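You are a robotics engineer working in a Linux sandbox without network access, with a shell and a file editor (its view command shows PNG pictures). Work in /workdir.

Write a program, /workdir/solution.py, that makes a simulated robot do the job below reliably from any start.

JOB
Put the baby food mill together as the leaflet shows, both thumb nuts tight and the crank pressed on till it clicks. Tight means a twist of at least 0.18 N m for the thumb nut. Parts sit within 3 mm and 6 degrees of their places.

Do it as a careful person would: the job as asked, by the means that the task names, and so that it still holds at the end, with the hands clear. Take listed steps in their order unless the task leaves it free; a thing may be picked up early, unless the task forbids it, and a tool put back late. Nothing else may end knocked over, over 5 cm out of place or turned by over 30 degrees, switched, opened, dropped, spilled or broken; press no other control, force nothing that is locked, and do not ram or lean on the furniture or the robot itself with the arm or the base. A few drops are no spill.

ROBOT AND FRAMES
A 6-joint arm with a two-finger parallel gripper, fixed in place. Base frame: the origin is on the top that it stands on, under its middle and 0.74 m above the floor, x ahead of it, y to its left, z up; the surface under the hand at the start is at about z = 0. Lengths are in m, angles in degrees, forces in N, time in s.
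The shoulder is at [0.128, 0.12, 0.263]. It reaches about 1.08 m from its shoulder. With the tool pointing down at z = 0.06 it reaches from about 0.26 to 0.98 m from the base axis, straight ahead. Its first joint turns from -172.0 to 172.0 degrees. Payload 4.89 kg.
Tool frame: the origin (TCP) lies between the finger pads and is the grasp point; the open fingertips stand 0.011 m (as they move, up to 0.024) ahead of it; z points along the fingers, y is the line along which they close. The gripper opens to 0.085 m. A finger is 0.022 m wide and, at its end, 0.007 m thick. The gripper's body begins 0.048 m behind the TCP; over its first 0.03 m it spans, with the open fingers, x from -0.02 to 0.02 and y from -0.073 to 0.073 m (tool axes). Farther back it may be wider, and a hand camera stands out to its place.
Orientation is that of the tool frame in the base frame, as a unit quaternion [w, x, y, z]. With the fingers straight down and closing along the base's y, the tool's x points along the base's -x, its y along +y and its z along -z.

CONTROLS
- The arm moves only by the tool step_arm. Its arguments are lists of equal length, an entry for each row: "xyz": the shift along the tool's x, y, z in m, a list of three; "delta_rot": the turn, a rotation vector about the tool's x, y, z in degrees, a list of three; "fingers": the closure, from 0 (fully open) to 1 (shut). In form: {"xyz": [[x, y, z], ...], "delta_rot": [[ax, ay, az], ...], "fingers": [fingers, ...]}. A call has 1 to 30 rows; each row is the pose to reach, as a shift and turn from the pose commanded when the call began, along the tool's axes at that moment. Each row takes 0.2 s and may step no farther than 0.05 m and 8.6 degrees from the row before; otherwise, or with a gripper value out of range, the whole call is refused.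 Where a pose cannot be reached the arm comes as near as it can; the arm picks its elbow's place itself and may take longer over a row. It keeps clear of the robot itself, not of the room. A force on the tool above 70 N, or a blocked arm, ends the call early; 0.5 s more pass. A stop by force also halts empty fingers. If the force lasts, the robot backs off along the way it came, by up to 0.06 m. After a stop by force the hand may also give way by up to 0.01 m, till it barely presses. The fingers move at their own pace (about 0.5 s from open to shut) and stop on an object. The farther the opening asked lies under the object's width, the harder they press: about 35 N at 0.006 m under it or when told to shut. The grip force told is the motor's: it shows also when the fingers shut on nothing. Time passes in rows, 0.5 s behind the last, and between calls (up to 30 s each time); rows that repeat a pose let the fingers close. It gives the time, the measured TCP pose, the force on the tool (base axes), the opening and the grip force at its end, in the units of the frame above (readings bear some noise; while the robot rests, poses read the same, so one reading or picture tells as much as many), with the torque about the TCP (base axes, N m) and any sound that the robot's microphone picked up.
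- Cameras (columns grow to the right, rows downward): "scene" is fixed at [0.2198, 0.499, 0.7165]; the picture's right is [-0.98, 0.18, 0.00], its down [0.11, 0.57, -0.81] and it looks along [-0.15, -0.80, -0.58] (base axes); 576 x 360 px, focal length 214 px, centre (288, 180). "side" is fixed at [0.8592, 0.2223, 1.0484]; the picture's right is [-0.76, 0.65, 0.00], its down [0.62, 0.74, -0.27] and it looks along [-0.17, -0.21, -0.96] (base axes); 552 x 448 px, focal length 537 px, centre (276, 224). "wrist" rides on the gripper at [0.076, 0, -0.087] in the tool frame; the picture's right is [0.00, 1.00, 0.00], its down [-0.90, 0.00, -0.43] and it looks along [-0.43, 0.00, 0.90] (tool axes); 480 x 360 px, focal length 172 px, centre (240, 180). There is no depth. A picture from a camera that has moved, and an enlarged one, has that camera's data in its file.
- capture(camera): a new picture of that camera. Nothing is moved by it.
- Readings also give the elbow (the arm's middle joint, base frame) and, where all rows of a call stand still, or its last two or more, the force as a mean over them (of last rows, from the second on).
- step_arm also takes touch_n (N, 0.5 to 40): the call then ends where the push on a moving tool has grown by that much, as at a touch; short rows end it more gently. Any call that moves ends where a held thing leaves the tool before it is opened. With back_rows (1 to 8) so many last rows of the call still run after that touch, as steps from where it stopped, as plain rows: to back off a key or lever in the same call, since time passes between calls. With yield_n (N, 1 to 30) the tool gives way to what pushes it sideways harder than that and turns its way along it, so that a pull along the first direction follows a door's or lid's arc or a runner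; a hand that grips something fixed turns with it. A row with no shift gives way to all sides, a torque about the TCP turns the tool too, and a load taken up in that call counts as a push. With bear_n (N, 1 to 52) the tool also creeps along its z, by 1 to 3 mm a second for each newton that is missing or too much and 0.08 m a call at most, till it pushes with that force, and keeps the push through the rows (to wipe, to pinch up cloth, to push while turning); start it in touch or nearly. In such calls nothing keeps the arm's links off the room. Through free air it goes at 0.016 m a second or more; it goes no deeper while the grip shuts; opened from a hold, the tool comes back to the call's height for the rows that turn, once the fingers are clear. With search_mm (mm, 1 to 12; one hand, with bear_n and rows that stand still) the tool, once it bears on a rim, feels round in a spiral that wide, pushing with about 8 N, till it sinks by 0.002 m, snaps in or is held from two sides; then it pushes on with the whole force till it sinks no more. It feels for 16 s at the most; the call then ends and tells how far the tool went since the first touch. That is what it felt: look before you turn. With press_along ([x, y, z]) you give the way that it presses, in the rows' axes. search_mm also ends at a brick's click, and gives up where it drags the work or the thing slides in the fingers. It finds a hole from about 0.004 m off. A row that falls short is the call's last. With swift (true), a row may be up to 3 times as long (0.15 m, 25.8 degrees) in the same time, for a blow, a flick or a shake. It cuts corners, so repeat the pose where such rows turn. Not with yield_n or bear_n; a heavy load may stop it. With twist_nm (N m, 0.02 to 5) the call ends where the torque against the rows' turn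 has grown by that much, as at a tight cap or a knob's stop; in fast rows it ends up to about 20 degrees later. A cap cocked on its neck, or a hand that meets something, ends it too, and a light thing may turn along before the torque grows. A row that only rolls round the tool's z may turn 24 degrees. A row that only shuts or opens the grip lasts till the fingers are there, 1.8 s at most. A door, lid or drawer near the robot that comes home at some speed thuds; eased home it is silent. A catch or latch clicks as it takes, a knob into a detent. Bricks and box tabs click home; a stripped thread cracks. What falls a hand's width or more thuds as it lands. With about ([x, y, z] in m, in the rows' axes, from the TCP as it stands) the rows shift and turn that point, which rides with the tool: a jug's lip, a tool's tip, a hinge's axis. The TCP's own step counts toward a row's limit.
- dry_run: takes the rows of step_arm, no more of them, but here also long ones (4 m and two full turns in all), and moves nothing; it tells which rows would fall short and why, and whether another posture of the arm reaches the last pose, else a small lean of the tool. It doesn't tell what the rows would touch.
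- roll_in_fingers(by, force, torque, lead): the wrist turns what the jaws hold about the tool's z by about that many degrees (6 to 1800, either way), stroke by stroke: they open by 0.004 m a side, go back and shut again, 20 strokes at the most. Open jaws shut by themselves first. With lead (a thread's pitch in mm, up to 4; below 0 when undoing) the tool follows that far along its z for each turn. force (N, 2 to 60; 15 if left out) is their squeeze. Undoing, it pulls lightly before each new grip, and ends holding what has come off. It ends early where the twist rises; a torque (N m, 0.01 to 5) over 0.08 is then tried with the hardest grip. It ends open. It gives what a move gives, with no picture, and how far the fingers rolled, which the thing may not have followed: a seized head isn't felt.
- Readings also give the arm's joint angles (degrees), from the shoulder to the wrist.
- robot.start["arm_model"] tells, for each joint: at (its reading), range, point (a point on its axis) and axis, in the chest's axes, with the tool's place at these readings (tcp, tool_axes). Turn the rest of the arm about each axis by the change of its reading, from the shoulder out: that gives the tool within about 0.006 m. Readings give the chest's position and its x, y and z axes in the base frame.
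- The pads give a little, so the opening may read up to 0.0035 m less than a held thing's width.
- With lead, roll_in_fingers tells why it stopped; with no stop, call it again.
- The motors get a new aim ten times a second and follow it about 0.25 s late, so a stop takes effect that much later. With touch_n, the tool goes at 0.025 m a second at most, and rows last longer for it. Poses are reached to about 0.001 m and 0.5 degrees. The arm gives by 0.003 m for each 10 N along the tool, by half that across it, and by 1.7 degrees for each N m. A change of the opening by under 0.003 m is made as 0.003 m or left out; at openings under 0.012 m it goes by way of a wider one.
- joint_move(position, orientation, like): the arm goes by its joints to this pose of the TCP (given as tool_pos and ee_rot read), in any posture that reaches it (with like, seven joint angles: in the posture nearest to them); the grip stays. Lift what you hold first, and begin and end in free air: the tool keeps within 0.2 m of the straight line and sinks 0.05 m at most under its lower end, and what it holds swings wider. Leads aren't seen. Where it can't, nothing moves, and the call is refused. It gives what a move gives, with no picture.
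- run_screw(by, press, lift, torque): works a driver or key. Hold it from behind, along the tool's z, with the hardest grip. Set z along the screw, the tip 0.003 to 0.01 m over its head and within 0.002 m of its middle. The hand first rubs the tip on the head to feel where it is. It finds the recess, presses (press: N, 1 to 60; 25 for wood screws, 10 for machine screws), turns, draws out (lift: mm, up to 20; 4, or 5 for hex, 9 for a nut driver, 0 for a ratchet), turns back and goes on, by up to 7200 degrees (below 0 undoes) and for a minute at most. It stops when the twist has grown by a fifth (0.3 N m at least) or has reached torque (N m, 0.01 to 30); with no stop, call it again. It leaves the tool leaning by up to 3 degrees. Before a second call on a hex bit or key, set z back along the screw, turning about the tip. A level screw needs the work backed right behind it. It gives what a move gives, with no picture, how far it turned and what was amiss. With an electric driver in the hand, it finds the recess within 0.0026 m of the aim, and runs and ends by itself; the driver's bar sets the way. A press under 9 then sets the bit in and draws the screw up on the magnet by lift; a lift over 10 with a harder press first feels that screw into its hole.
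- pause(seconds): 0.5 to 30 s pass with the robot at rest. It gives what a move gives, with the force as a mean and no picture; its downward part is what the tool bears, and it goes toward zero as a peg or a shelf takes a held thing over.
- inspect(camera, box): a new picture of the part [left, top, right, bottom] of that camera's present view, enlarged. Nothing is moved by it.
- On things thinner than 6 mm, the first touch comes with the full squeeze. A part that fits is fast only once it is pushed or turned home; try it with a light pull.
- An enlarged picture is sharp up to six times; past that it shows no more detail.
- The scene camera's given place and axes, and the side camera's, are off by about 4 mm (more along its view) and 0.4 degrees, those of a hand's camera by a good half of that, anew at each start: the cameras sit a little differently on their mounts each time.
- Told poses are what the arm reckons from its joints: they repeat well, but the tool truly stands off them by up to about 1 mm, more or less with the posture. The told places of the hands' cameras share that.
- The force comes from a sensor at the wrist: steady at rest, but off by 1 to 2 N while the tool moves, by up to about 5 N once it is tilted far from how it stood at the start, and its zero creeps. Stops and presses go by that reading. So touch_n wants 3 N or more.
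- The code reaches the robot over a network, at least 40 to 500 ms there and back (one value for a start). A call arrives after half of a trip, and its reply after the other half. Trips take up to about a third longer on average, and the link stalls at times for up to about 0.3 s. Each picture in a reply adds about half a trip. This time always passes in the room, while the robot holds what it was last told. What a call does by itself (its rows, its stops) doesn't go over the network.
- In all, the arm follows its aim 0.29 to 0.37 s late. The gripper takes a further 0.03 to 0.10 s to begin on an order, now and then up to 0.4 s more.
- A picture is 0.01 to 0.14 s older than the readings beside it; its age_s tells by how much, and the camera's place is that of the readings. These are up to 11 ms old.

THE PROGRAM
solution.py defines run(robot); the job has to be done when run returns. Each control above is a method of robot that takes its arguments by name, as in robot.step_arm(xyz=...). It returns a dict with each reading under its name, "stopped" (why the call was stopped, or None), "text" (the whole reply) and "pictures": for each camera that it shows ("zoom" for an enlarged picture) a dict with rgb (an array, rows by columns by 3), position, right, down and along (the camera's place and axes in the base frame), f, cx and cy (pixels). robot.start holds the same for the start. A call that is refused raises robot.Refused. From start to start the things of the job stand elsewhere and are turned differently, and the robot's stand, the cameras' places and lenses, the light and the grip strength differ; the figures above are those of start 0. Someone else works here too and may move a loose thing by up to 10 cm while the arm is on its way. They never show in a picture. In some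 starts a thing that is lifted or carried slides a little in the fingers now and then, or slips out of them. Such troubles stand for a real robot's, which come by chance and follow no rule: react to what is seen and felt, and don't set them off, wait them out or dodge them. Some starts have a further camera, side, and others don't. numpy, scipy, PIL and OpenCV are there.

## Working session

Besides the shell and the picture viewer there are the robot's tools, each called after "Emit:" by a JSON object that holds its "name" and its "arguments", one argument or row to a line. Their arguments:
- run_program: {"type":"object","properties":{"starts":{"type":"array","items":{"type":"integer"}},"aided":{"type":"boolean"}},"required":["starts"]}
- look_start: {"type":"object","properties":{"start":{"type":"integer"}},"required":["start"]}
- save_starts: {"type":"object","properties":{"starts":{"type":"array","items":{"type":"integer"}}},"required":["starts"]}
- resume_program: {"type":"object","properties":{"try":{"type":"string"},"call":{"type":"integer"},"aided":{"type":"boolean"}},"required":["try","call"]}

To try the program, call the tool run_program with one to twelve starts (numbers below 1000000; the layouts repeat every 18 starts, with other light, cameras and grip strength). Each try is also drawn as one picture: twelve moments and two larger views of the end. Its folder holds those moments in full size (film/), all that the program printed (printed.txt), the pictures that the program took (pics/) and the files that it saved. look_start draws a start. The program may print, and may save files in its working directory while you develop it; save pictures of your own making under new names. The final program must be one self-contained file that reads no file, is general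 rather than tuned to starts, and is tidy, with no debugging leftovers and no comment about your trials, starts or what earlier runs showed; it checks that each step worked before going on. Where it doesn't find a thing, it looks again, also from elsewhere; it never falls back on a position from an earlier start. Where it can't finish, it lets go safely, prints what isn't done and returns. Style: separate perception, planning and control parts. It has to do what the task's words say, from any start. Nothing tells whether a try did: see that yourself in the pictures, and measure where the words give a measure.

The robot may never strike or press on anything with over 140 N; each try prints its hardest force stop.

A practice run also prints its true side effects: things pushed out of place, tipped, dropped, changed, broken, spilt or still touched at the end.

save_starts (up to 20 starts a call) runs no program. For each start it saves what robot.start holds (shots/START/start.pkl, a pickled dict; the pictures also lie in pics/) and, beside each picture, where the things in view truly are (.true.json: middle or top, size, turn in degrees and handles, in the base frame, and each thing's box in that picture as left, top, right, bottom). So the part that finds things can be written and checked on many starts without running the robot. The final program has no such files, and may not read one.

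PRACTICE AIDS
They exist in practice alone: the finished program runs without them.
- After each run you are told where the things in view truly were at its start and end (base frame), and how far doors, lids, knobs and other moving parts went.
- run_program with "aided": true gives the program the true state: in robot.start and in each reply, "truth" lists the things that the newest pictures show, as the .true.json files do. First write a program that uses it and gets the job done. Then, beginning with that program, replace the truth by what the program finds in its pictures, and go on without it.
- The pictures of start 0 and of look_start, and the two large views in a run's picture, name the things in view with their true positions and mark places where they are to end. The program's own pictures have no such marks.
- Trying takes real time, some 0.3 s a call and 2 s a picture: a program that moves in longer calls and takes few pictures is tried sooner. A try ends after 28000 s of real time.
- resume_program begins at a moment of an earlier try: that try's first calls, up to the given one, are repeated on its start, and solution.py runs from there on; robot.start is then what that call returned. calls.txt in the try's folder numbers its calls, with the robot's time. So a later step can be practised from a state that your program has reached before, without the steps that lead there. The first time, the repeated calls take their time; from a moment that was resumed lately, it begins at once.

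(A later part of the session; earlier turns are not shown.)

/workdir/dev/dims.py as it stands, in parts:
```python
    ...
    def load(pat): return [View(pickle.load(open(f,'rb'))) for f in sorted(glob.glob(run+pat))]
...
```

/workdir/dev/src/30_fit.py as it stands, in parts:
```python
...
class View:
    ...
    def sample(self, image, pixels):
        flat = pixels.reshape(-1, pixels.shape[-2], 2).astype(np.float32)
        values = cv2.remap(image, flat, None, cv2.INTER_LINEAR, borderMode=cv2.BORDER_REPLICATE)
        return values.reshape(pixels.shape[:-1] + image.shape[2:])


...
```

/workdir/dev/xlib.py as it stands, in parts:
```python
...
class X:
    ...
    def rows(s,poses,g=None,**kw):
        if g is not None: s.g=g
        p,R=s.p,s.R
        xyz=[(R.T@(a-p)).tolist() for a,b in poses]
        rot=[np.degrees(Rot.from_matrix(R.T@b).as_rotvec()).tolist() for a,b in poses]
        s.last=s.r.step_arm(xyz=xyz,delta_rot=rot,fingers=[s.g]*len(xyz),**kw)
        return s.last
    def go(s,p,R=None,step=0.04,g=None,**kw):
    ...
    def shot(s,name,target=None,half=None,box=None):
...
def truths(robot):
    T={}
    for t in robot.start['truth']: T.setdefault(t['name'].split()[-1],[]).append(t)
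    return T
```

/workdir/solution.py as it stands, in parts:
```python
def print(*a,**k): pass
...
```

```bash
cd /workdir; cat dev/pads3.py; cat dev/leaf.py; cat dev/col.py; cat dev/m.py; cat solution.py | tail -80
```

```text
from dims import *
np.set_printoptions(suppress=True,linewidth=200)
D['pot'][1].update(hx=99.9,hy=74.7,cr=37.3,t=12,ro=59,ri=55,h=66,sx=82.2,pr=9.2,ph=112.2,sh=142.2)
c,s=np.cos(np.radians(25.5)),np.sin(np.radians(25.5))
MOUNT=shift(.0757,0,-.0864); MOUNT[:3,:3]=np.array([[0,1,0],[-c,0,-s],[-s,0,c]]).T
def pads(w,s,t,L,g,z):
    return Mesh(*[block((-w,w),(k*(g+a),k*(g+b)),(z-L,z)) for k in (-1,1) for a,b in [(0,s),(s,t)]])
cals=pickle.load(open('cals.pkl','rb')); runs=list(cals)
G=np.array([11,1.5,6.55,33.6,42.6,6.6,18.3]) # w s t L gopen zopen z65
PK=['hx','hy','cr','t','ro','ri','h','sx','pr','ph','sh']; G=np.r_[G,[D['pot'][1][k] for k in PK]]; G0=G.copy()
gp=np.r_[[.5]*4,.5,2,2,.02,.3,.3,.3,.3,.3,.3,.3,.3,.3,.3]; ng=len(G)
S=[]
for run in runs:
    t=pickle.load(open(run+'truth.pkl','rb'))['pot'][0]
    S.append(dict(P=shift(*t['centre'][:2])@turn(Z,t['yaw']),V=[View(pickle.load(open(f,'rb'))) for f in sorted(glob.glob(run+'pot?.pkl'))],
      F=[View(pickle.load(open(run+n+'.pkl','rb'))) for n in('padopen','pad65')],x=np.r_[0,0,0,0,cals[run],np.zeros(16)],g=pickle.load(open(run+'pad65.pkl','rb'))['gap']*500))
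lp=np.array([.003,.003,.0007,2]+[.002]*3+[.15]*3+[.0002]*15+[.2]); nl=len(lp)
def potm(G): d=dict(D['pot'][1]); d.update(zip(PK,G[7:])); return pot(d)
for reach in [.002,.0012,.0008,.0005,.0005]:
    Ng=np.eye(ng); bg=-(G-G0)/gp; keep=[]
    pm=potm(G); palt=[potm(G+1e-3*gp*e).vertices for e in np.eye(ng)]
    for st in S:
        x=st['x']; R=[];PL=[];SS=[];W=[]
        for i,v in enumerate(st['V']+st['F']):
            if i<5: T=lambda x:inverse(shift(*x[10+3*i:13+3*i])@v.told@nudge(x[4:10]))@nudged(st['P'],[*x[:3],0,0,x[3]]); m=pm; ga=palt; la=[m.vertices]*nl
            else:
                T=lambda x:inverse(MOUNT@nudge(x[4:10])); M=(lambda G,x:pads(*G[:4],G[4],G[5])) if i==5 else (lambda G,x:pads(*G[:4],st['g']+x[-1],G[6])); m=M(G,x)
                ga=[M(G+1e-3*gp*e,x).vertices for e in np.eye(ng)]; la=[m.vertices]*(nl-1)+[M(G,x+1e-3*lp).vertices]
            o=Outline(m,T(x),v,500,3); pts=lambda V:V[o.edges[:,0]]*(1-o.share[:,None])+V[o.edges[:,1]]*o.share[:,None]
            mv=np.array([v.pixels(apply(T(x),pts(a))) for a in ga]+[v.pixels(apply(T(x+1e-3*lp*e),pts(a))) for e,a in zip(np.eye(nl),la)])
            R.append(((mv-o.pixels)*o.across).sum(2).T/1e-3); w=max(3,reach*v.f/(.11 if i>4 else .3)); a,b=o.steps(v,w); PL.append(a);SS.append(b);W.append(np.full(len(a),w))
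        R,PL,SS,W=map(np.concatenate,(R,PL,SS,W)); ch=np.zeros(ng+nl)
        for sh in np.geomspace(.6,.12,10):
            bl=np.maximum(sh*W,.7)[:,None]; pull=SS*np.exp(-.5*((PL-(R@ch)[:,None])/bl)**2); tot=pull.sum(1)+1e-9; w=tot/(tot+.15)/2
            N=R.T@(R*w[:,None])+np.diag([0]*ng+[1]*nl); b=R.T@(w*(pull*PL).sum(1)/tot)-np.r_[np.zeros(ng),x/lp]
            ch=np.linalg.solve(N+np.diag([1]*ng+[0]*nl),b)
        A,B,C=N[:ng,:ng],N[:ng,ng:],np.linalg.inv(N[ng:,ng:]); Ng+=A-B@C@B.T; bg+=b[:ng]-B@C@b[ng:]; keep.append((B,C,b[ng:]))
    dg=np.linalg.solve(Ng,bg); G=G+dg*gp
    for st,(B,C,b) in zip(S,keep): st['x']=st['x']+C@(b-B.T@dg)*lp
    print(G.round(2))
print((np.sqrt(np.diag(np.linalg.inv(Ng)))*gp).round(2))
for st,run in zip(S,runs):
    x=st['x']; tr=[(pads(*G[:4],G[4],G[5]),st['F'][0],lambda x:inverse(MOUNT@nudge(x))),(pads(*G[:4],st['g']+x[-1],G[6]),st['F'][1],lambda x:inverse(MOUNT@nudge(x)))]
    f=align(tr[:1],[.002,.002,.003]+[.15]*3,[.006,.003,.0015,.0008,.0005])
    k=np.array([1e3,1e3,1e3,1,1,1])
    print(run[-3:],'z',(x[2]*1e3).round(2),(x[4:10]*k).round(2),'g',x[-1].round(2),'padonly',((f.values-x[4:10])*k).round(2),round(f.support,2)); cals[run]=x[4:10]
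pickle.dump(cals,open('cals2.pkl','wb'))
from dims import *
cals=pickle.load(open('cals2.pkl','rb'))
def leaf(d): return Mesh(block((-d['w'],d['w']),(0,d['L']),(-3,0),shift(0,d['y0']*MM,d['z0']*MM)@turn(X,d['a'])),block((-d['fw'],d['fw']),(-60,d['y1']),(0,3)))
D['leaf']=(leaf,dict(w=210,L=300,y0=-96,z0=3,a=60,fw=170,y1=96))
for k,(run,cal) in enumerate(cals.items()):
    T=pickle.load(open(run+'truth.pkl','rb'))
    if 'leaflet' not in T or k>5: continue
    t=T['leaflet'][0]; V=[View(pickle.load(open(run+f+'.pkl','rb'))) for f in ['leaf','first','kit','pot0','pot1']]
    fitdims('leaf',V,shift(*t['centre'][:2])@turn(Z,t['yaw']),cal,['w','L','y0','z0','a','fw','y1'],[.02,.01,.006,.004,.003],prior=6)
    if k==0:
        for i in range(5): cv2.imwrite(f'o/lf{i}.png',cv2.imread(f'o/leaf{i}.png'))
from dims import *
np.set_printoptions(suppress=True,linewidth=200)
cals=pickle.load(open('cals2.pkl','rb'))
pts=dict(pot=[(0,0,12),(30,0,12),(0,65,12),(0,-65,12)],hopper=[(55,0,40),(-55,0,40),(0,55,40),(0,-55,40),(92,0,65)],disc=[(41,0,2),(-41,0,2),(20,0,2),(0,20,2)],bar=[(40,0,8),(-40,0,8)],paddle=[(25,0,13),(-25,0,13)],nut=[(8,0,16),(-8,0,16)],sleeve=[(0,7,29),(0,-7,29),(0,0,10)])
im=np.full((900,1200,3),255,np.uint8); col=dict(pot=(0,0,0),hopper=(0,160,0),disc=(255,0,0),bar=(255,0,255),paddle=(128,128,128),nut=(0,255,0),sleeve=(0,100,255),table=(0,200,200))
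def ab(c): l=np.log(c+12.); return np.stack([l[...,0]-l[...,1],l[...,1]-l[...,2]],-1)
for run,cal in cals.items():
    T=pickle.load(open(run+'truth.pkl','rb'))
    for f in ['kitL','kitR','pot1','pot3','padopen']:
        v=View(pickle.load(open(run+f+'.pkl','rb'))); v.pose=v.told@nudge(cal); rgb=cv2.GaussianBlur(v.rgb,(0,0),1).astype(np.float32)
        A=ab(rgb); wood=(A[...,0]>.1)&(A[...,0]<.45)&(A[...,1]>.2)&(A[...,1]<.7)&(rgb.mean(2)>60); t=np.median(A[wood],0)
        if f=='kitL': print(run[-3:],t.round(2),np.median(rgb[wood],0))
        def put(n,c):
            q=ab(c)-t; cv2.circle(im,(int(600+q[0]*700),int(500-q[1]*700)),2,col[n],-1)
        for n,P in pts.items():
            for th in T[n]:
                px=v.project(apply(shift(*th['centre'][:2])@turn(Z,th['yaw']),np.array(P)*MM))
                for p in px[v.holds(px,3)]:
                    c=rgb[int(p[1]+.5),int(p[0]+.5)]
                    if c.mean()>45: put(n,c)
        g=np.array(T['bar'][0]['centre'])*[1,1,0]+np.random.randn(40,3)*[.06,.06,0]; px=v.project(g)
        for p in px[v.holds(px,3)]:
            c=rgb[int(p[1]),int(p[0])]
            if c.mean()>45: put('table',c)
for k in np.arange(-.8,.81,.2):
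    cv2.line(im,(int(600+k*700),0),(int(600+k*700),900),(220,220,220)); cv2.line(im,(0,int(500-k*700)),(1200,int(500-k*700)),(220,220,220)); cv2.putText(im,'%.1f'%k,(int(600+k*700),890),0,.4,0);cv2.putText(im,'%.1f'%k,(0,int(500-k*700)),0,.4,0)
cv2.imwrite('a.png',im)
import sys,cv2,numpy as np
# m.py cols scale files...
c=int(sys.argv[1]); sc=float(sys.argv[2]); ims=[]
for f in sys.argv[3:]:
    im=cv2.imread(f); im=cv2.resize(im,(int(480*sc),int(360*sc)),interpolation=cv2.INTER_AREA if sc<1 else cv2.INTER_CUBIC)
    cv2.putText(im,f.split('/')[-1][:-4],(3,14),0,0.5,(255,0,0),1); ims.append(im)
while len(ims)%c: ims.append(np.zeros_like(ims[0]))
cv2.imwrite('/workdir/dev/a.png',np.vstack([np.hstack(ims[i:i+c]) for i in range(0,len(ims),c)]))
    def go(s,p,R=None,step=0.04,g=None,**kw):
        p=np.array(p,float); R=s.R if R is None else R
        while True:
            p0,R0=s.p,s.R; v=Rot.from_matrix(R0.T@R).as_rotvec()
            n=int(max(np.linalg.norm(p-p0)/step,np.degrees(np.linalg.norm(v))/7.5))+1
            r=s.rows([(p0+(p-p0)*k/n,R0@rotv(v*k/n)) for k in range(1,min(n,30)+1)],g=g,**kw)
            if r['stopped']: print('stopped',r['stopped'])
            if n<=30 or r['stopped']: break
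        e=s.p-p; ea=np.degrees(Rot.from_matrix(s.R@R.T).as_rotvec())
        print('go',np.round(p,4),'err mm',np.round(e*1e3,1),np.round(ea,2),'F',r['contact_force'],'q',r['joint angles'])
        return r
    def grip(s,g,n=1):
        r=s.rows([(s.p,s.R)]*n,g=g); print('grip',g,r['finger_gap'],r['grip_force'],r['contact_force'],r['tool_pos']); return r
    def cam(s):
        R=s.R; c,sn=np.cos(np.radians(25.5)),np.sin(np.radians(25.5))
        return s.p+R@CAM,R@np.array([[0,1,0],[-c,0,-sn],[-sn,0,c]]).T
    def shot(s,name,target=None,half=None,box=None):
        if target is not None:
            c,M=s.cam(); q=M.T@(np.array(target)-c); u=240+172*q[0]/q[2]; v=180+172*q[1]/q[2]
            h=max(30,172*half/q[2]); w=h*4/3
            u=np.clip(u,w,480-w); v=np.clip(v,h,360-h); box=[int(u-w),int(v-h),int(u+w),int(v+h)]
        if box is None: r=s.r.capture(camera='wrist'); pic=r['pictures']['wrist']
        else: r=s.r.inspect(camera='wrist',box=box); pic=r['pictures']['zoom']
        s.keep(name,pic,r.get('truth'))
        return pic
    def keep(s,name,pic,truth=None):
        d=dict(pic); d.update(name=name,p=s.p,R=s.R,gap=s.last['finger_gap'],truth=truth)
        pickle.dump(d,open(name+'.pkl','wb')); cv2.imwrite(name+'.png',pic['rgb'][:,:,::-1])
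    def other(s,name,cam,target,half):
        P=s.r.start['pictures'][cam]; q=np.array([P['right'],P['down'],P['along']])@(np.array(target)-P['position'])
        H,W=P['rgb'].shape[:2]
        u=P['cx']+P['f']*q[0]/q[2]; v=P['cy']+P['f']*q[1]/q[2]; h=max(H/12,P['f']*half/q[2]); w=h*W/H
        u=np.clip(u,w,W-w); v=np.clip(v,h,H-h)
        r=s.r.inspect(camera=cam,box=[int(u-w),int(v-h),int(u+w),int(v+h)]); s.keep(name,r['pictures']['zoom'],r.get('truth'))
    def view(s,target,dist,az,el_tilt,roll=0):
        """camera at dist from target; tool yaw az, tool pitched by el_tilt so that target is on the axis"""
        R=Rz(az)@Ry(el_tilt)@DOWN
        al=R@np.array([-0.43,0,0.903]); return np.array(target)-dist*al-R@CAM,R
def ik(p,R):
    z=R[:,2]; W=p-0.242*z; d=W[:2]-[0.06,0]; r=np.hypot(*d)
    q1=np.arctan2(d[1],d[0])-np.arcsin(0.134/r); er=np.array([np.cos(q1),np.sin(q1),0]); el=np.array([-er[1],er[0],0])
    u=np.cross(z,el); u/=np.linalg.norm(u); w=W-0.1*u-[0.06,0,0.263]
    L=np.hypot(w@er,w[2]); q6=np.degrees(np.arctan2(np.cross(u,-R[:,0])@z,u@-R[:,0]))
    return L,q6
def swing(x,p,R,zs=0.3):
    """go up, turn by q6, come down"""
    q0=ik(x.p,x.R)[1]; q1=ik(p,R)[1]
    def up(p,R):
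        for z in np.arange(max(zs,p[2]),p[2]-1e-9,-0.01):
            if ik(np.array([p[0],p[1],z]),R)[0]<0.80: return np.array([p[0],p[1],z])
        return p
    a=up(x.p,x.R); b=up(p,R)
    R0=x.R@Rz(-q0); R1=R@Rz(-q1); v=Rot.from_matrix(R0.T@R1).as_rotvec()
    P=[]; p0=x.p
    n=int(np.linalg.norm(a-p0)/0.04)+1; P+=[(p0+(a-p0)*k/n,x.R) for k in range(1,n+1)]
    n=int(max(np.linalg.norm(b-a)/0.04,(abs(q1-q0)+np.degrees(np.linalg.norm(v)))/8))+1
    P+=[(a+(b-a)*k/n,R0@rotv(v*k/n)@Rz(q0+(q1-q0)*k/n)) for k in range(1,n+1)]
    n=int(np.linalg.norm(p-b)/0.03)+1; P+=[(b+(p-b)*k/n,R) for k in range(1,n+1)]
    for i in range(0,len(P),30):
        r=x.rows(P[i:i+30])
        if r['stopped']: print('STOP',r['stopped'])
    print('swing',np.round(p,3),'err',np.round((x.p-p)*1e3,1),'q',r['joint angles'],round(q1,1))
def truths(robot):
    T={}
    for t in robot.start['truth']: T.setdefault(t['name'].split()[-1],[]).append(t)
    return T
def run(robot):
    x=X(robot); T=truths(robot); pickle.dump(T,open('truth.pkl','wb'))
    x.go([x.p[0],x.p[1],0.48])
    a=np.degrees(np.arctan2(x.p[1],x.p[0]))
    swing(x,Rz(a)@[0.62,0,0.52],Rz(a)@Ry(-5)@DOWN,0.48); x.shot('first')
    pot=np.array(T['pot'][0]['centre']); hop=np.array(T['hopper'][0]['centre']); a=np.degrees(np.arctan2(hop[1],hop[0]))
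    swing(x,Rz(a-8)@[0.74,0,0.42],Rz(a-8)@Ry(-5)@DOWN,0.42); x.shot('kit'); x.shot('kitL',box=[60,30,300,210]); x.shot('kitR',box=[180,30,420,210])
    swing(x,Rz(a-12)@[0.5,0,0.58],Rz(a+60)@Ry(10)@DOWN,0.5); x.shot('leaf')
    ap=np.degrees(np.arctan2(pot[1],pot[0]))
    for i,(az,tilt) in enumerate([(90,0),(150,15),(0,0),(-90,10),(-150,20)]):
        c=np.array([pot[0],pot[1],0.08]); p,R=x.view(c,0.32,ap+az,tilt)
        swing(x,p,R,0.36 if i==0 else 0.3); x.shot(f'pot{i}',c,0.11)
        if i==3:
            x.shot('padopen',box=[144,160,336,304]); x.grip(0.65); x.shot('pad65',box=[184,170,296,254]); x.grip(0)
```

View /workdir/start0/pics/000_side.png

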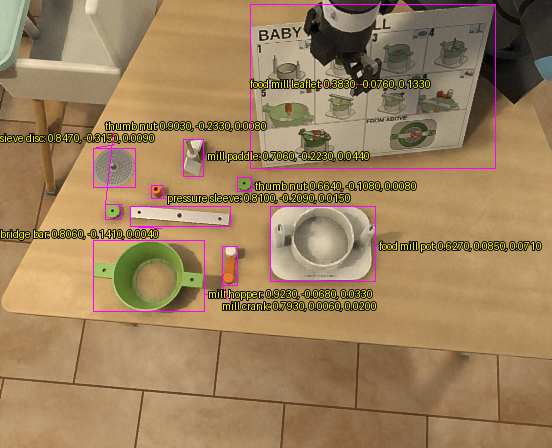

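```bash
cd /workdir/dev; sed -i 's/        values = cv2.remap(image, flat/        if not flat.size:\n            return np.zeros(pixels.shape[:-1] + image.shape[2:], np.float32)\n        values = cv2.remap(image, flat/' src/30_fit.py; sed -i 's/flat = pixels.reshape(-1, pixels.shape\[-2\], 2).astype(np.float32)/flat = np.atleast_3d(pixels).astype(np.float32) if pixels.ndim == 3 else pixels[None].astype(np.float32)/' src/30_fit.py; grep -n "def sample" -A8 src/30_fit.py; python m.py 4 0.8 ../runs/005_start1[89]/{leaf,first,kit,kitL}.png ../runs/005_start2[01]/{leaf,first,kit,kitL}.png
```

```text
39:    def sample(self, image, pixels):
40-        flat = np.atleast_3d(pixels).astype(np.float32) if pixels.ndim == 3 else pixels[None].astype(np.float32)
41-        if not flat.size:
42-            return np.zeros(pixels.shape[:-1] + image.shape[2:], np.float32)
43-        values = cv2.remap(image, flat, None, cv2.INTER_LINEAR, borderMode=cv2.BORDER_REPLICATE)
44-        return values.reshape(pixels.shape[:-1] + image.shape[2:])
45-
46-
47-def hidden(points, triangles, slack=0.0006):
```

View /workdir/dev/a.png

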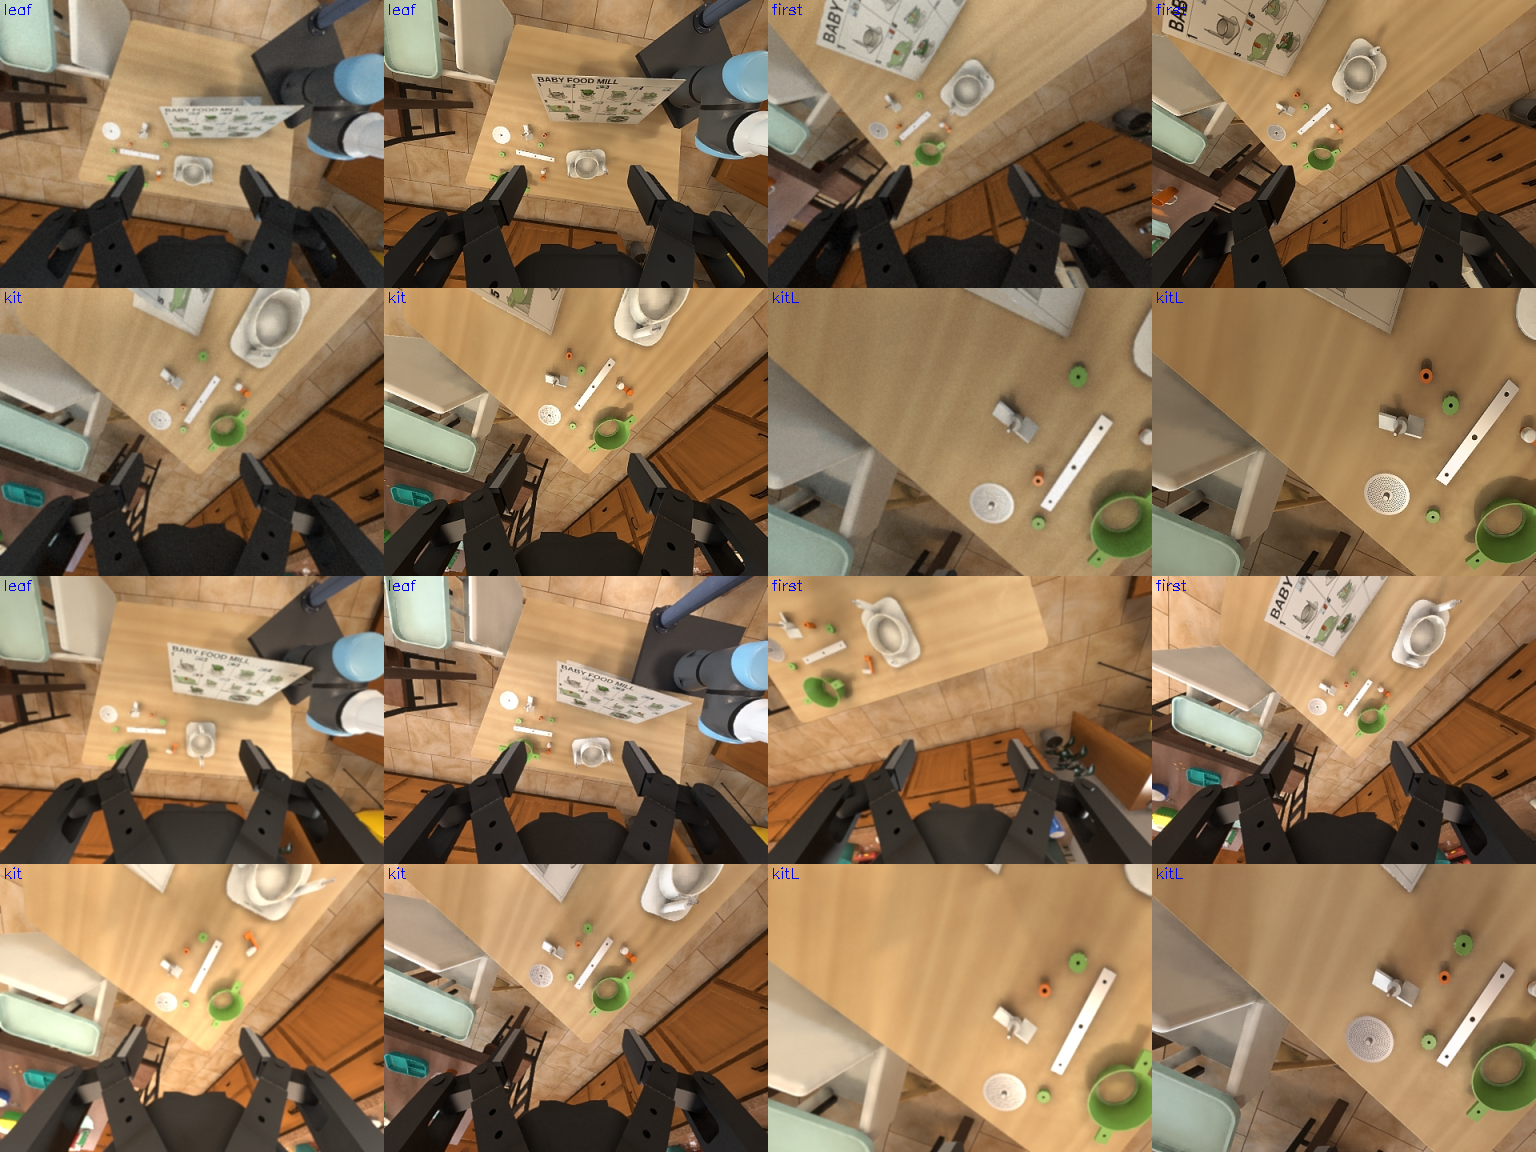

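```bash
cd /workdir/dev; python leaf.py; python m.py 3 1.1 o/lf[0-4].png
```

```text
leaf pose [-0.29  0.28  0.  ] 0.03 support 0.81
   w=211.00(1.56), L=299.52(1.49), y0=-97.31(2.21), z0=6.24(1.65), a=59.29(0.35), fw=183.37(1.87), y1=97.41(2.63)
   cal [ 0.41  0.65 -0.73  0.02 -0.11  0.18]
leaf pose [-0.37  0.54 -0.  ] 0.14 support 0.88
   w=211.56(1.18), L=301.19(2.28), y0=-96.69(2.77), z0=3.08(2.74), a=59.70(0.44), fw=177.51(1.87), y1=96.00(6.00)
   cal [-0.83  2.04  6.1   0.34 -0.13  0.1 ]
leaf pose [-0.    0.54 -0.  ] 0.11 support 0.85
   w=213.08(1.61), L=300.30(2.71), y0=-96.78(2.56), z0=1.27(2.28), a=59.42(0.50), fw=170.00(6.00), y1=97.01(2.99)
   cal [ 1.26  0.31 -0.15 -0.1   0.03  0.22]
leaf pose [0.81 0.72 0.  ] 0.15 support 0.82
   w=210.86(1.56), L=299.73(1.64), y0=-96.20(1.86), z0=5.52(1.72), a=59.57(0.35), fw=177.68(2.22), y1=97.32(2.40)
   cal [ 1.    0.97 -0.26 -0.01 -0.01 -0.01]
leaf pose [ 0.05 -0.11  0.  ] -0.34 support 0.91
   w=210.61(0.82), L=300.44(1.94), y0=-96.37(2.54), z0=4.64(2.25), a=59.81(0.35), fw=170.00(6.00), y1=96.53(2.87)
   cal [ 0.72  0.45 -2.33  0.15 -0.1   0.06]
```

View /workdir/dev/a.png

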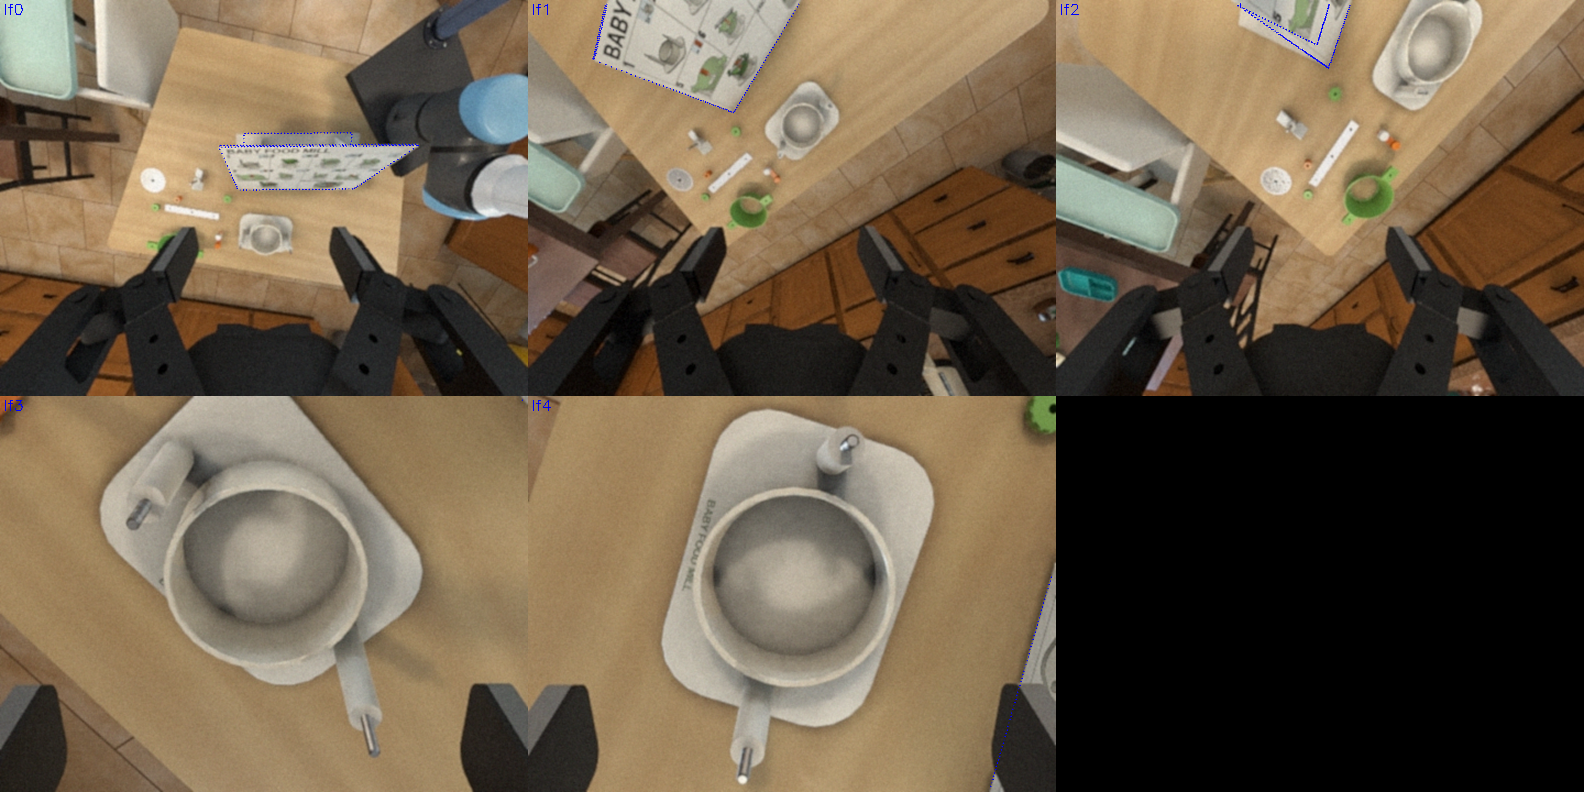

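```bash
cd /workdir
python - <<'E'
import pickle,numpy as np
for s in range(0,18):
    d=pickle.load(open(f'shots/{s}/start.pkl','rb'))
    if s==0: print(d.keys()); print(d['arm_model'])
    m=d['arm_model']; J=m['joints'] if 'joints' in m else None
    print(s,d['chest position'] if 'chest position' in d else '',d['tool_pos'],np.round(d['joint angles'],0), d['pictures']['wrist']['f'],d['pictures']['wrist']['rgb'].shape)
E
cat dev/xlib.py > solution.py; cat >> solution.py <<'E'
def run(robot):
    x=X(robot); T=truths(robot)
    x.go([x.p[0],x.p[1],0.45]); x.go([0.62,0.2,0.40]); x.go([0.62,0.25,0.1])
    def raw(rows,g=0,**kw):
        p=x.p; x.last=robot.step_arm(xyz=rows,delta_rot=[[0,0,0]]*len(rows),fingers=[g]*len(rows),**kw); print(rows[-1],len(rows),'->',np.round((x.p-p)*1e3,2),x.p,x.last['ee_rot'],x.last['contact_force'],x.last['stopped'])
    raw([[0,0,0]]);raw([[0,0,0]]*3)
    for k in range(4): raw([[.0003,0,0]])
    for k in range(4): raw([[0,.0003,0]]*2)
    for k in range(3): raw([[0,-.001,0]]*2)
    raw([[.04,0,0]]); raw([[0,0,0]]*2); raw([[-.04,0,0]]*3); raw([[0,0,0]]*2)
    P=x.shot('a'); print({k:v for k,v in P.items() if k!='rgb'})
    raw([[0,0,0]],1); print(x.last['text'])
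    x.g=1; x.go([0.62,0.25,0.032]); raw([[0,0,.001*k] for k in range(1,15)],1,touch_n=4); print(x.last['text']); raw([[0,0,0]]*3,1)
    for k in range(5): raw([[0,0,-.0005]]*3,1)
    x.go([0.62,0.25,0.1])
E
```

```text
dict_keys(['stopped', 'text', 't', 'tool_pos', 'ee_rot', 'contact_force', 'moment', 'finger_gap', 'grip_force', 'joint angles', 'elbow', 'chest position', 'chest axes', 'pictures', 'arm_model'])
{'at': [-29.5, -7.5, 0.0, 122.83, 115.34, 90.0, -29.6], 'range': [[-170.0, 170.0], [-95.0, 112.0], [0.0, 0.0], [2.0, 164.0], [-66.0, 273.0], [-170.0, 170.0], [-175.0, 175.0]], 'point': [[0.06, 0.0, 0.0], [0.1279, 0.1201, 0.0], [0.1279, 0.1201, 0.0], [0.0152, 0.0334, 0.4214], [0.3236, -0.1411, 0.2537], [0.3861, -0.0305, 0.2537], [0.4731, -0.0798, 0.1537]], 'axis': [[0.0, 0.0, 1.0], [0.4924, 0.8704, 0.0], [0.0, 0.0, 0.0], [0.4924, 0.8704, 0.0], [-0.4924, -0.8704, 0.0], [-0.8704, 0.4924, -0.0002], [0.0002, -0.0001, -1.0]], 'slides': [False, False, False, False, False, False, False], 'tcp': [0.4732, -0.0798, 0.0117], 'tool_axes': [[-1.0, -0.0018, -0.0002], [-0.0018, 1.0, -0.0001], [0.0002, -0.0001, -1.0]]}
0 [-0.0001, -0.0, 0.2628] [0.4733, -0.0799, 0.2748] [-30.  -8.   0. 123. 115.  90. -30.] 172.0 (360, 480, 3)
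1 [0.0, -0.0001, 0.263] [0.4297, -0.0442, 0.2967] [-28. -17.   0. 126. 110.  90. -28.] 172.0 (360, 480, 3)
2 [0.0001, -0.0001, 0.2629] [0.4777, 0.3199, 0.2637] [ 23.   8.   0. 109. 117.  90.  23.] 172.0 (360, 480, 3)
3 [-0.0001, -0.0, 0.263] [0.6136, 0.2305, 0.3532] [ 10.  14.   0.  88. 102.  90.  10.] 172.0 (360, 480, 3)
4 [-0.0001, 0.0001, 0.2631] [0.5048, 0.2261, 0.3523] [ 11.   0.   0. 104. 104.  90.  11.] 172.0 (360, 480, 3)
5 [0.0, -0.0002, 0.263] [0.4839, -0.2034, 0.3589] [-42.  -4.   0. 107. 103.  90. -42.] 172.0 (360, 480, 3)
6 [-0.0001, -0.0, 0.2629] [0.6044, -0.0084, 0.3535] [-15.   6.   0.  97. 103.  90. -15.] 172.0 (360, 480, 3)
7 [0.0001, 0.0, 0.2629] [0.4453, -0.1613, 0.3211] [-41. -11.   0. 118. 108.  90. -41.] 172.0 (360, 480, 3)
8 [-0.0001, 0.0002, 0.2628] [0.5937, 0.1957, 0.3546] [  6.  10.   0.  93. 103.  90.   6.] 172.0 (360, 480, 3)
9 [0.0, -0.0001, 0.2631] [0.5737, 0.0389, 0.2982] [-11.   4.   0. 107. 112.  90. -11.] 172.0 (360, 480, 3)
10 [-0.0, 0.0001, 0.2629] [0.5953, -0.1614, 0.3062] [-31.  10.   0. 100. 110.  90. -31.] 172.0 (360, 480, 3)
11 [0.0, 0.0001, 0.263] [0.6059, 0.1019, 0.3469] [ -3.   8.   0.  96. 104.  90.  -3.] 172.0 (360, 480, 3)
12 [0.0001, -0.0001, 0.2629] [0.486, -0.2393, 0.3153] [-45.   0.   0. 110. 110.  90. -45.] 172.0 (360, 480, 3)
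13 [0.0001, 0.0001, 0.263] [0.4219, -0.4622, 0.2757] [-65.  15.   0.  98. 113.  90. -65.] 172.0 (360, 480, 3)
14 [0.0, 0.0, 0.2629] [0.3442, -0.3403, 0.3118] [-68.  -6.   0. 116. 110.  90. -68.] 172.0 (360, 480, 3)
15 [0.0, -0.0001, 0.2629] [0.487, -0.3263, 0.2707] [-52.   9.   0. 107. 116.  90. -52.] 172.0 (360, 480, 3)
16 [0.0001, 0.0002, 0.2629] [0.4273, 0.2053, 0.3135] [ 11. -10.   0. 119. 109.  90.  11.] 172.0 (360, 480, 3)
17 [-0.0, 0.0001, 0.2631] [0.3388, -0.2889, 0.2813] [-66. -11.   0. 124. 113.  90. -66.] 172.0 (360, 480, 3)
```

Emit:
{"name": "run_program", "arguments": {
  "starts": [0],
  "aided": true
}}

```text
start 0: the program ran to its end; ended at 44 s after 31 calls; force stops 0; side effects: none; picture: runs/007_start0/film.png
truly, at the start (base frame, m): food mill pot middle [0.627, 0.085, 0.071], turned 140.0 degrees; mill hopper middle [0.923, -0.068, 0.033], turned 134.0 degrees; sieve disc middle [0.847, -0.315, 0.009], turned -174.0 degrees; mill paddle middle [0.706, -0.223, 0.044], turned 37.0 degrees; pressure sleeve middle [0.81, -0.209, 0.015], turned 146.0 degrees; bridge bar middle [0.806, -0.141, 0.004], turned 135.0 degrees; thumb nut middle [0.664, -0.108, 0.008], turned 122.0 degrees; thumb nut middle [0.903, -0.233, 0.008], turned -45.0 degrees; mill crank middle [0.793, 0.006, 0.02], turned -137.0 degrees; food mill leaflet middle [0.383, -0.076, 0.133], turned 146.0 degrees
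truly, at the end (base frame, m): food mill pot middle [0.627, 0.085, 0.071], turned 140.0 degrees; mill hopper middle [0.923, -0.068, 0.033], turned 134.0 degrees; sieve disc middle [0.847, -0.315, 0.009], turned -174.0 degrees; mill paddle middle [0.706, -0.223, 0.044], turned 37.0 degrees; pressure sleeve middle [0.81, -0.209, 0.015], turned 146.0 degrees; bridge bar middle [0.806, -0.141, 0.004], turned 135.0 degrees; thumb nut middle [0.664, -0.108, 0.008], turned 122.0 degrees; thumb nut middle [0.903, -0.233, 0.008], turned -45.0 degrees; mill crank middle [0.793, 0.006, 0.02], turned -137.0 degrees; food mill leaflet middle [0.383, -0.076, 0.133], turned 146.0 degrees
one
{'position': array([0.5431, 0.2491, 0.1866]), 'right': array([-6.e-04,  1.e+00, -6.e-04]), 'down': array([9.030e-01, 8.000e-04, 4.296e-01]), 'along': array([ 4.296e-01, -3.000e-04, -9.030e-01]), 'f': 172.0, 'cx': 240.0, 'cy': 180.0, 'age_s': 0.08}
[0, 0, 0] 1 -> [ 0.   0.  -0.1] [0.6188 0.2491 0.1001] [0.0, -0.001, 1.0, 0.0] [-0.5, -0.1, 0.7] None
t: 29.9
tool_pos: [0.6188, 0.2491, 0.1001]
ee_rot: [0.0, -0.001, 1.0, 0.0]
contact_force: [-0.5, -0.1, 0.7]
mean force: [-0.62, -0.08, 0.41]
moment: [0.03, -0.09, 0.01]
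finger_gap: 0.0
grip_force: 27.4
joint angles: [11.4, 31.9, 0.0, 104.1, 136.0, 90.0, 11.3]
elbow: [0.2789, 0.0511, 0.6239]
joints allow a turn about the tool's z of: [160.0, -180.0]
chest position: [-0.0001, -0.0, 0.2628]
chest axes: [[1.0, 0.0, 0.0], [0.0, 1.0, 0.0], [0.0, 0.0, 1.0]]
go [0.62  0.25  0.032] err mm [-0.1 -0.5 -0.4] [0. 0. 0.] F [-0.3, -0.1, 0.4] q [11.4, 39.3, 0.0, 104.9, 144.2, 90.0, 11.3]
[0, 0, 0.014] 14 -> [ 0.4  0.3 -7.4] [0.6203 0.2498 0.0242] [0.0, -0.001, 1.0, 0.0] [-0.9, 0.5, 0.8] stopped in row 11: the force on the tool changed by as much as was asked; the commanded pose now lies on the row's line, as far along as the tool got
t: 34.0
tool_pos: [0.6203, 0.2498, 0.0242]
ee_rot: [0.0, -0.001, 1.0, 0.0]
contact_force: [-0.9, 0.5, 0.8]
moment: [-0.08, -0.1, -0.01]
finger_gap: 0.0
grip_force: 27.8
joint angles: [11.4, 40.2, 0.0, 104.9, 145.1, 90.0, 11.3]
elbow: [0.3272, 0.0609, 0.5879]
joints allow a turn about the tool's z of: [160.0, -180.0]
chest position: [-0.0001, -0.0, 0.2628]
chest axes: [[1.0, 0.0, 0.0], [0.0, 1.0, 0.0], [0.0, 0.0, 1.0]]
stopped in row 11: the force on the tool changed by as much as was asked; the commanded pose now lies on the row's line, as far along as the tool got
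[0, 0, 0] 3 -> [-0.1  0.   0. ] [0.6202 0.2498 0.0242] [0.0, -0.001, 1.0, 0.0] [-0.5, 0.7, 1.0] None
[0, 0, -0.0005] 3 -> [0. 0. 0.] [0.6202 0.2498 0.0242] [0.0, -0.001, 1.0, 0.0] [-0.6, 0.3, 0.4] None
[0, 0, -0.0005] 3 -> [0.2 0.1 1. ] [0.6204 0.2499 0.0252] [0.0, -0.001, 1.0, 0.0] [-0.8, 0.2, 0.2] None
[0, 0, -0.0005] 3 -> [0. 0. 0.] [0.6204 0.2499 0.0252] [0.0, -0.001, 1.0, 0.0] [-0.7, 0.1, 0.1] None
[0, 0, -0.0005] 3 -> [ 0.  -0.2  0.9] [0.6204 0.2497 0.0261] [0.0, -0.001, 1.0, 0.0] [-0.8, 0.0, 0.2] None
[0, 0, -0.0005] 3 -> [0. 0. 0.] [0.6204 0.2497 0.0261] [0.0, -0.001, 1.0, 0.0] [-1.1, 0.1, 0.3] None
go [0.62 0.25 0.1 ] err mm [-0.9 -0.1  1.3] [ 0.   -0.11 -0.  ] F [-0.4, 0.1, 0.2] q [11.4, 31.8, 0.0, 104.0, 135.9, 90.0, 11.3]
```

```bash
cd /workdir; head -22 runs/007_start0/printed.txt
```

```text
go [ 0.4733 -0.0799  0.45  ] err mm [-0.9  0.5  0. ] [0. 0. 0.] F [-0.5, -0.1, -0.3] q [-29.5, -12.8, 0.0, 100.6, 88.0, 90.0, -29.6]
go [0.62 0.2  0.4 ] err mm [ 0.9 -1.2 -0.4] [0. 0. 0.] F [-0.5, -0.4, 0.0] q [6.5, 12.2, 0.0, 83.2, 95.4, 90.0, 6.4]
go [0.62 0.25 0.1 ] err mm [0.5 0.2 0.1] [0. 0. 0.] F [-0.4, 0.1, -0.1] q [11.5, 32.1, 0.0, 103.7, 135.7, 90.0, 11.4]
[0, 0, 0] 1 -> [0.  0.8 0.6] [0.6205 0.251  0.1007] [0.0, -0.001, 1.0, 0.0] [-0.3, -0.3, 0.3] None
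[0, 0, 0] 3 -> [0. 0. 0.] [0.6205 0.251  0.1007] [0.0, -0.001, 1.0, 0.0] [-0.5, 0.0, 0.4] None
[0.0003, 0, 0] 1 -> [-1.   0.  -0.1] [0.6195 0.251  0.1006] [0.0, -0.001, 1.0, 0.0] [-0.8, -0.4, 0.2] None
[0.0003, 0, 0] 1 -> [ 0.   0.  -0.1] [0.6195 0.251  0.1005] [0.0, -0.001, 1.0, 0.0] [-0.3, -0.4, 0.0] None
[0.0003, 0, 0] 1 -> [0. 0. 0.] [0.6195 0.251  0.1005] [0.0, -0.001, 1.0, 0.0] [-0.5, -0.5, 0.2] None
[0.0003, 0, 0] 1 -> [-0.7  0.4  0.1] [0.6188 0.2514 0.1006] [0.0, -0.001, 1.0, 0.0] [-0.5, -0.2, 0.0] None
[0, 0.0003, 0] 2 -> [-0.1  0.   0. ] [0.6187 0.2514 0.1006] [0.0, -0.001, 1.0, 0.0] [-0.6, -0.3, 0.1] None
[0, 0.0003, 0] 2 -> [0. 0. 0.] [0.6187 0.2514 0.1006] [0.0, -0.001, 1.0, 0.0] [-0.5, -0.4, 0.3] None
[0, 0.0003, 0] 2 -> [0. 0. 0.] [0.6187 0.2514 0.1006] [0.0, -0.001, 1.0, 0.0] [-0.8, -0.2, 0.0] None
[0, 0.0003, 0] 2 -> [0.1 0.9 0. ] [0.6188 0.2523 0.1006] [0.0, -0.001, 1.0, 0.0] [-0.6, -0.2, -0.1] None
[0, -0.001, 0] 2 -> [-0.2 -0.8  0.1] [0.6186 0.2515 0.1007] [0.0, -0.001, 1.0, 0.0] [-0.6, 0.0, 0.2] None
[0, -0.001, 0] 2 -> [-0.2 -1.2 -0.1] [0.6184 0.2503 0.1006] [0.0, -0.001, 1.0, 0.0] [-0.4, -0.2, 0.2] None
[0, -0.001, 0] 2 -> [ 0.8 -1.1 -0.2] [0.6192 0.2492 0.1004] [0.0, -0.001, 1.0, 0.0] [-0.6, -0.1, 0.6] None
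[0.04, 0, 0] 1 -> [-40.5  -0.5  -0.2] [0.5787 0.2487 0.1002] [0.001, -0.001, 1.0, 0.0] [-0.3, 0.0, 0.3] None
[0, 0, 0] 2 -> [ 0.1  0.  -0.1] [0.5788 0.2487 0.1001] [0.0, -0.001, 1.0, 0.0] [-0.3, -0.1, 0.2] None
[-0.04, 0, 0] 3 -> [39.9  0.3  0.2] [0.6187 0.249  0.1003] [0.0, -0.001, 1.0, 0.0] [-0.3, -0.2, 0.6] None
[0, 0, 0] 2 -> [ 0.1  0.1 -0.1] [0.6188 0.2491 0.1002] [0.0, -0.001, 1.0, 0.0] [-0.4, 0.2, 0.5] None
{'position': array([0.5431, 0.2491, 0.1866]), 'right': array([-6.e-04,  1.e+00, -6.e-04]), 'down': array([9.030e-01, 8.000e-04, 4.296e-01]), 'along': array([ 4.296e-01, -3.000e-04, -9.030e-01]), 'f': 172.0, 'cx': 240.0, 'cy': 180.0, 'age_s': 0.08}
[0, 0, 0] 1 -> [ 0.   0.  -0.1] [0.6188 0.2491 0.1001] [0.0, -0.001, 1.0, 0.0] [-0.5, -0.1, 0.7] None
```

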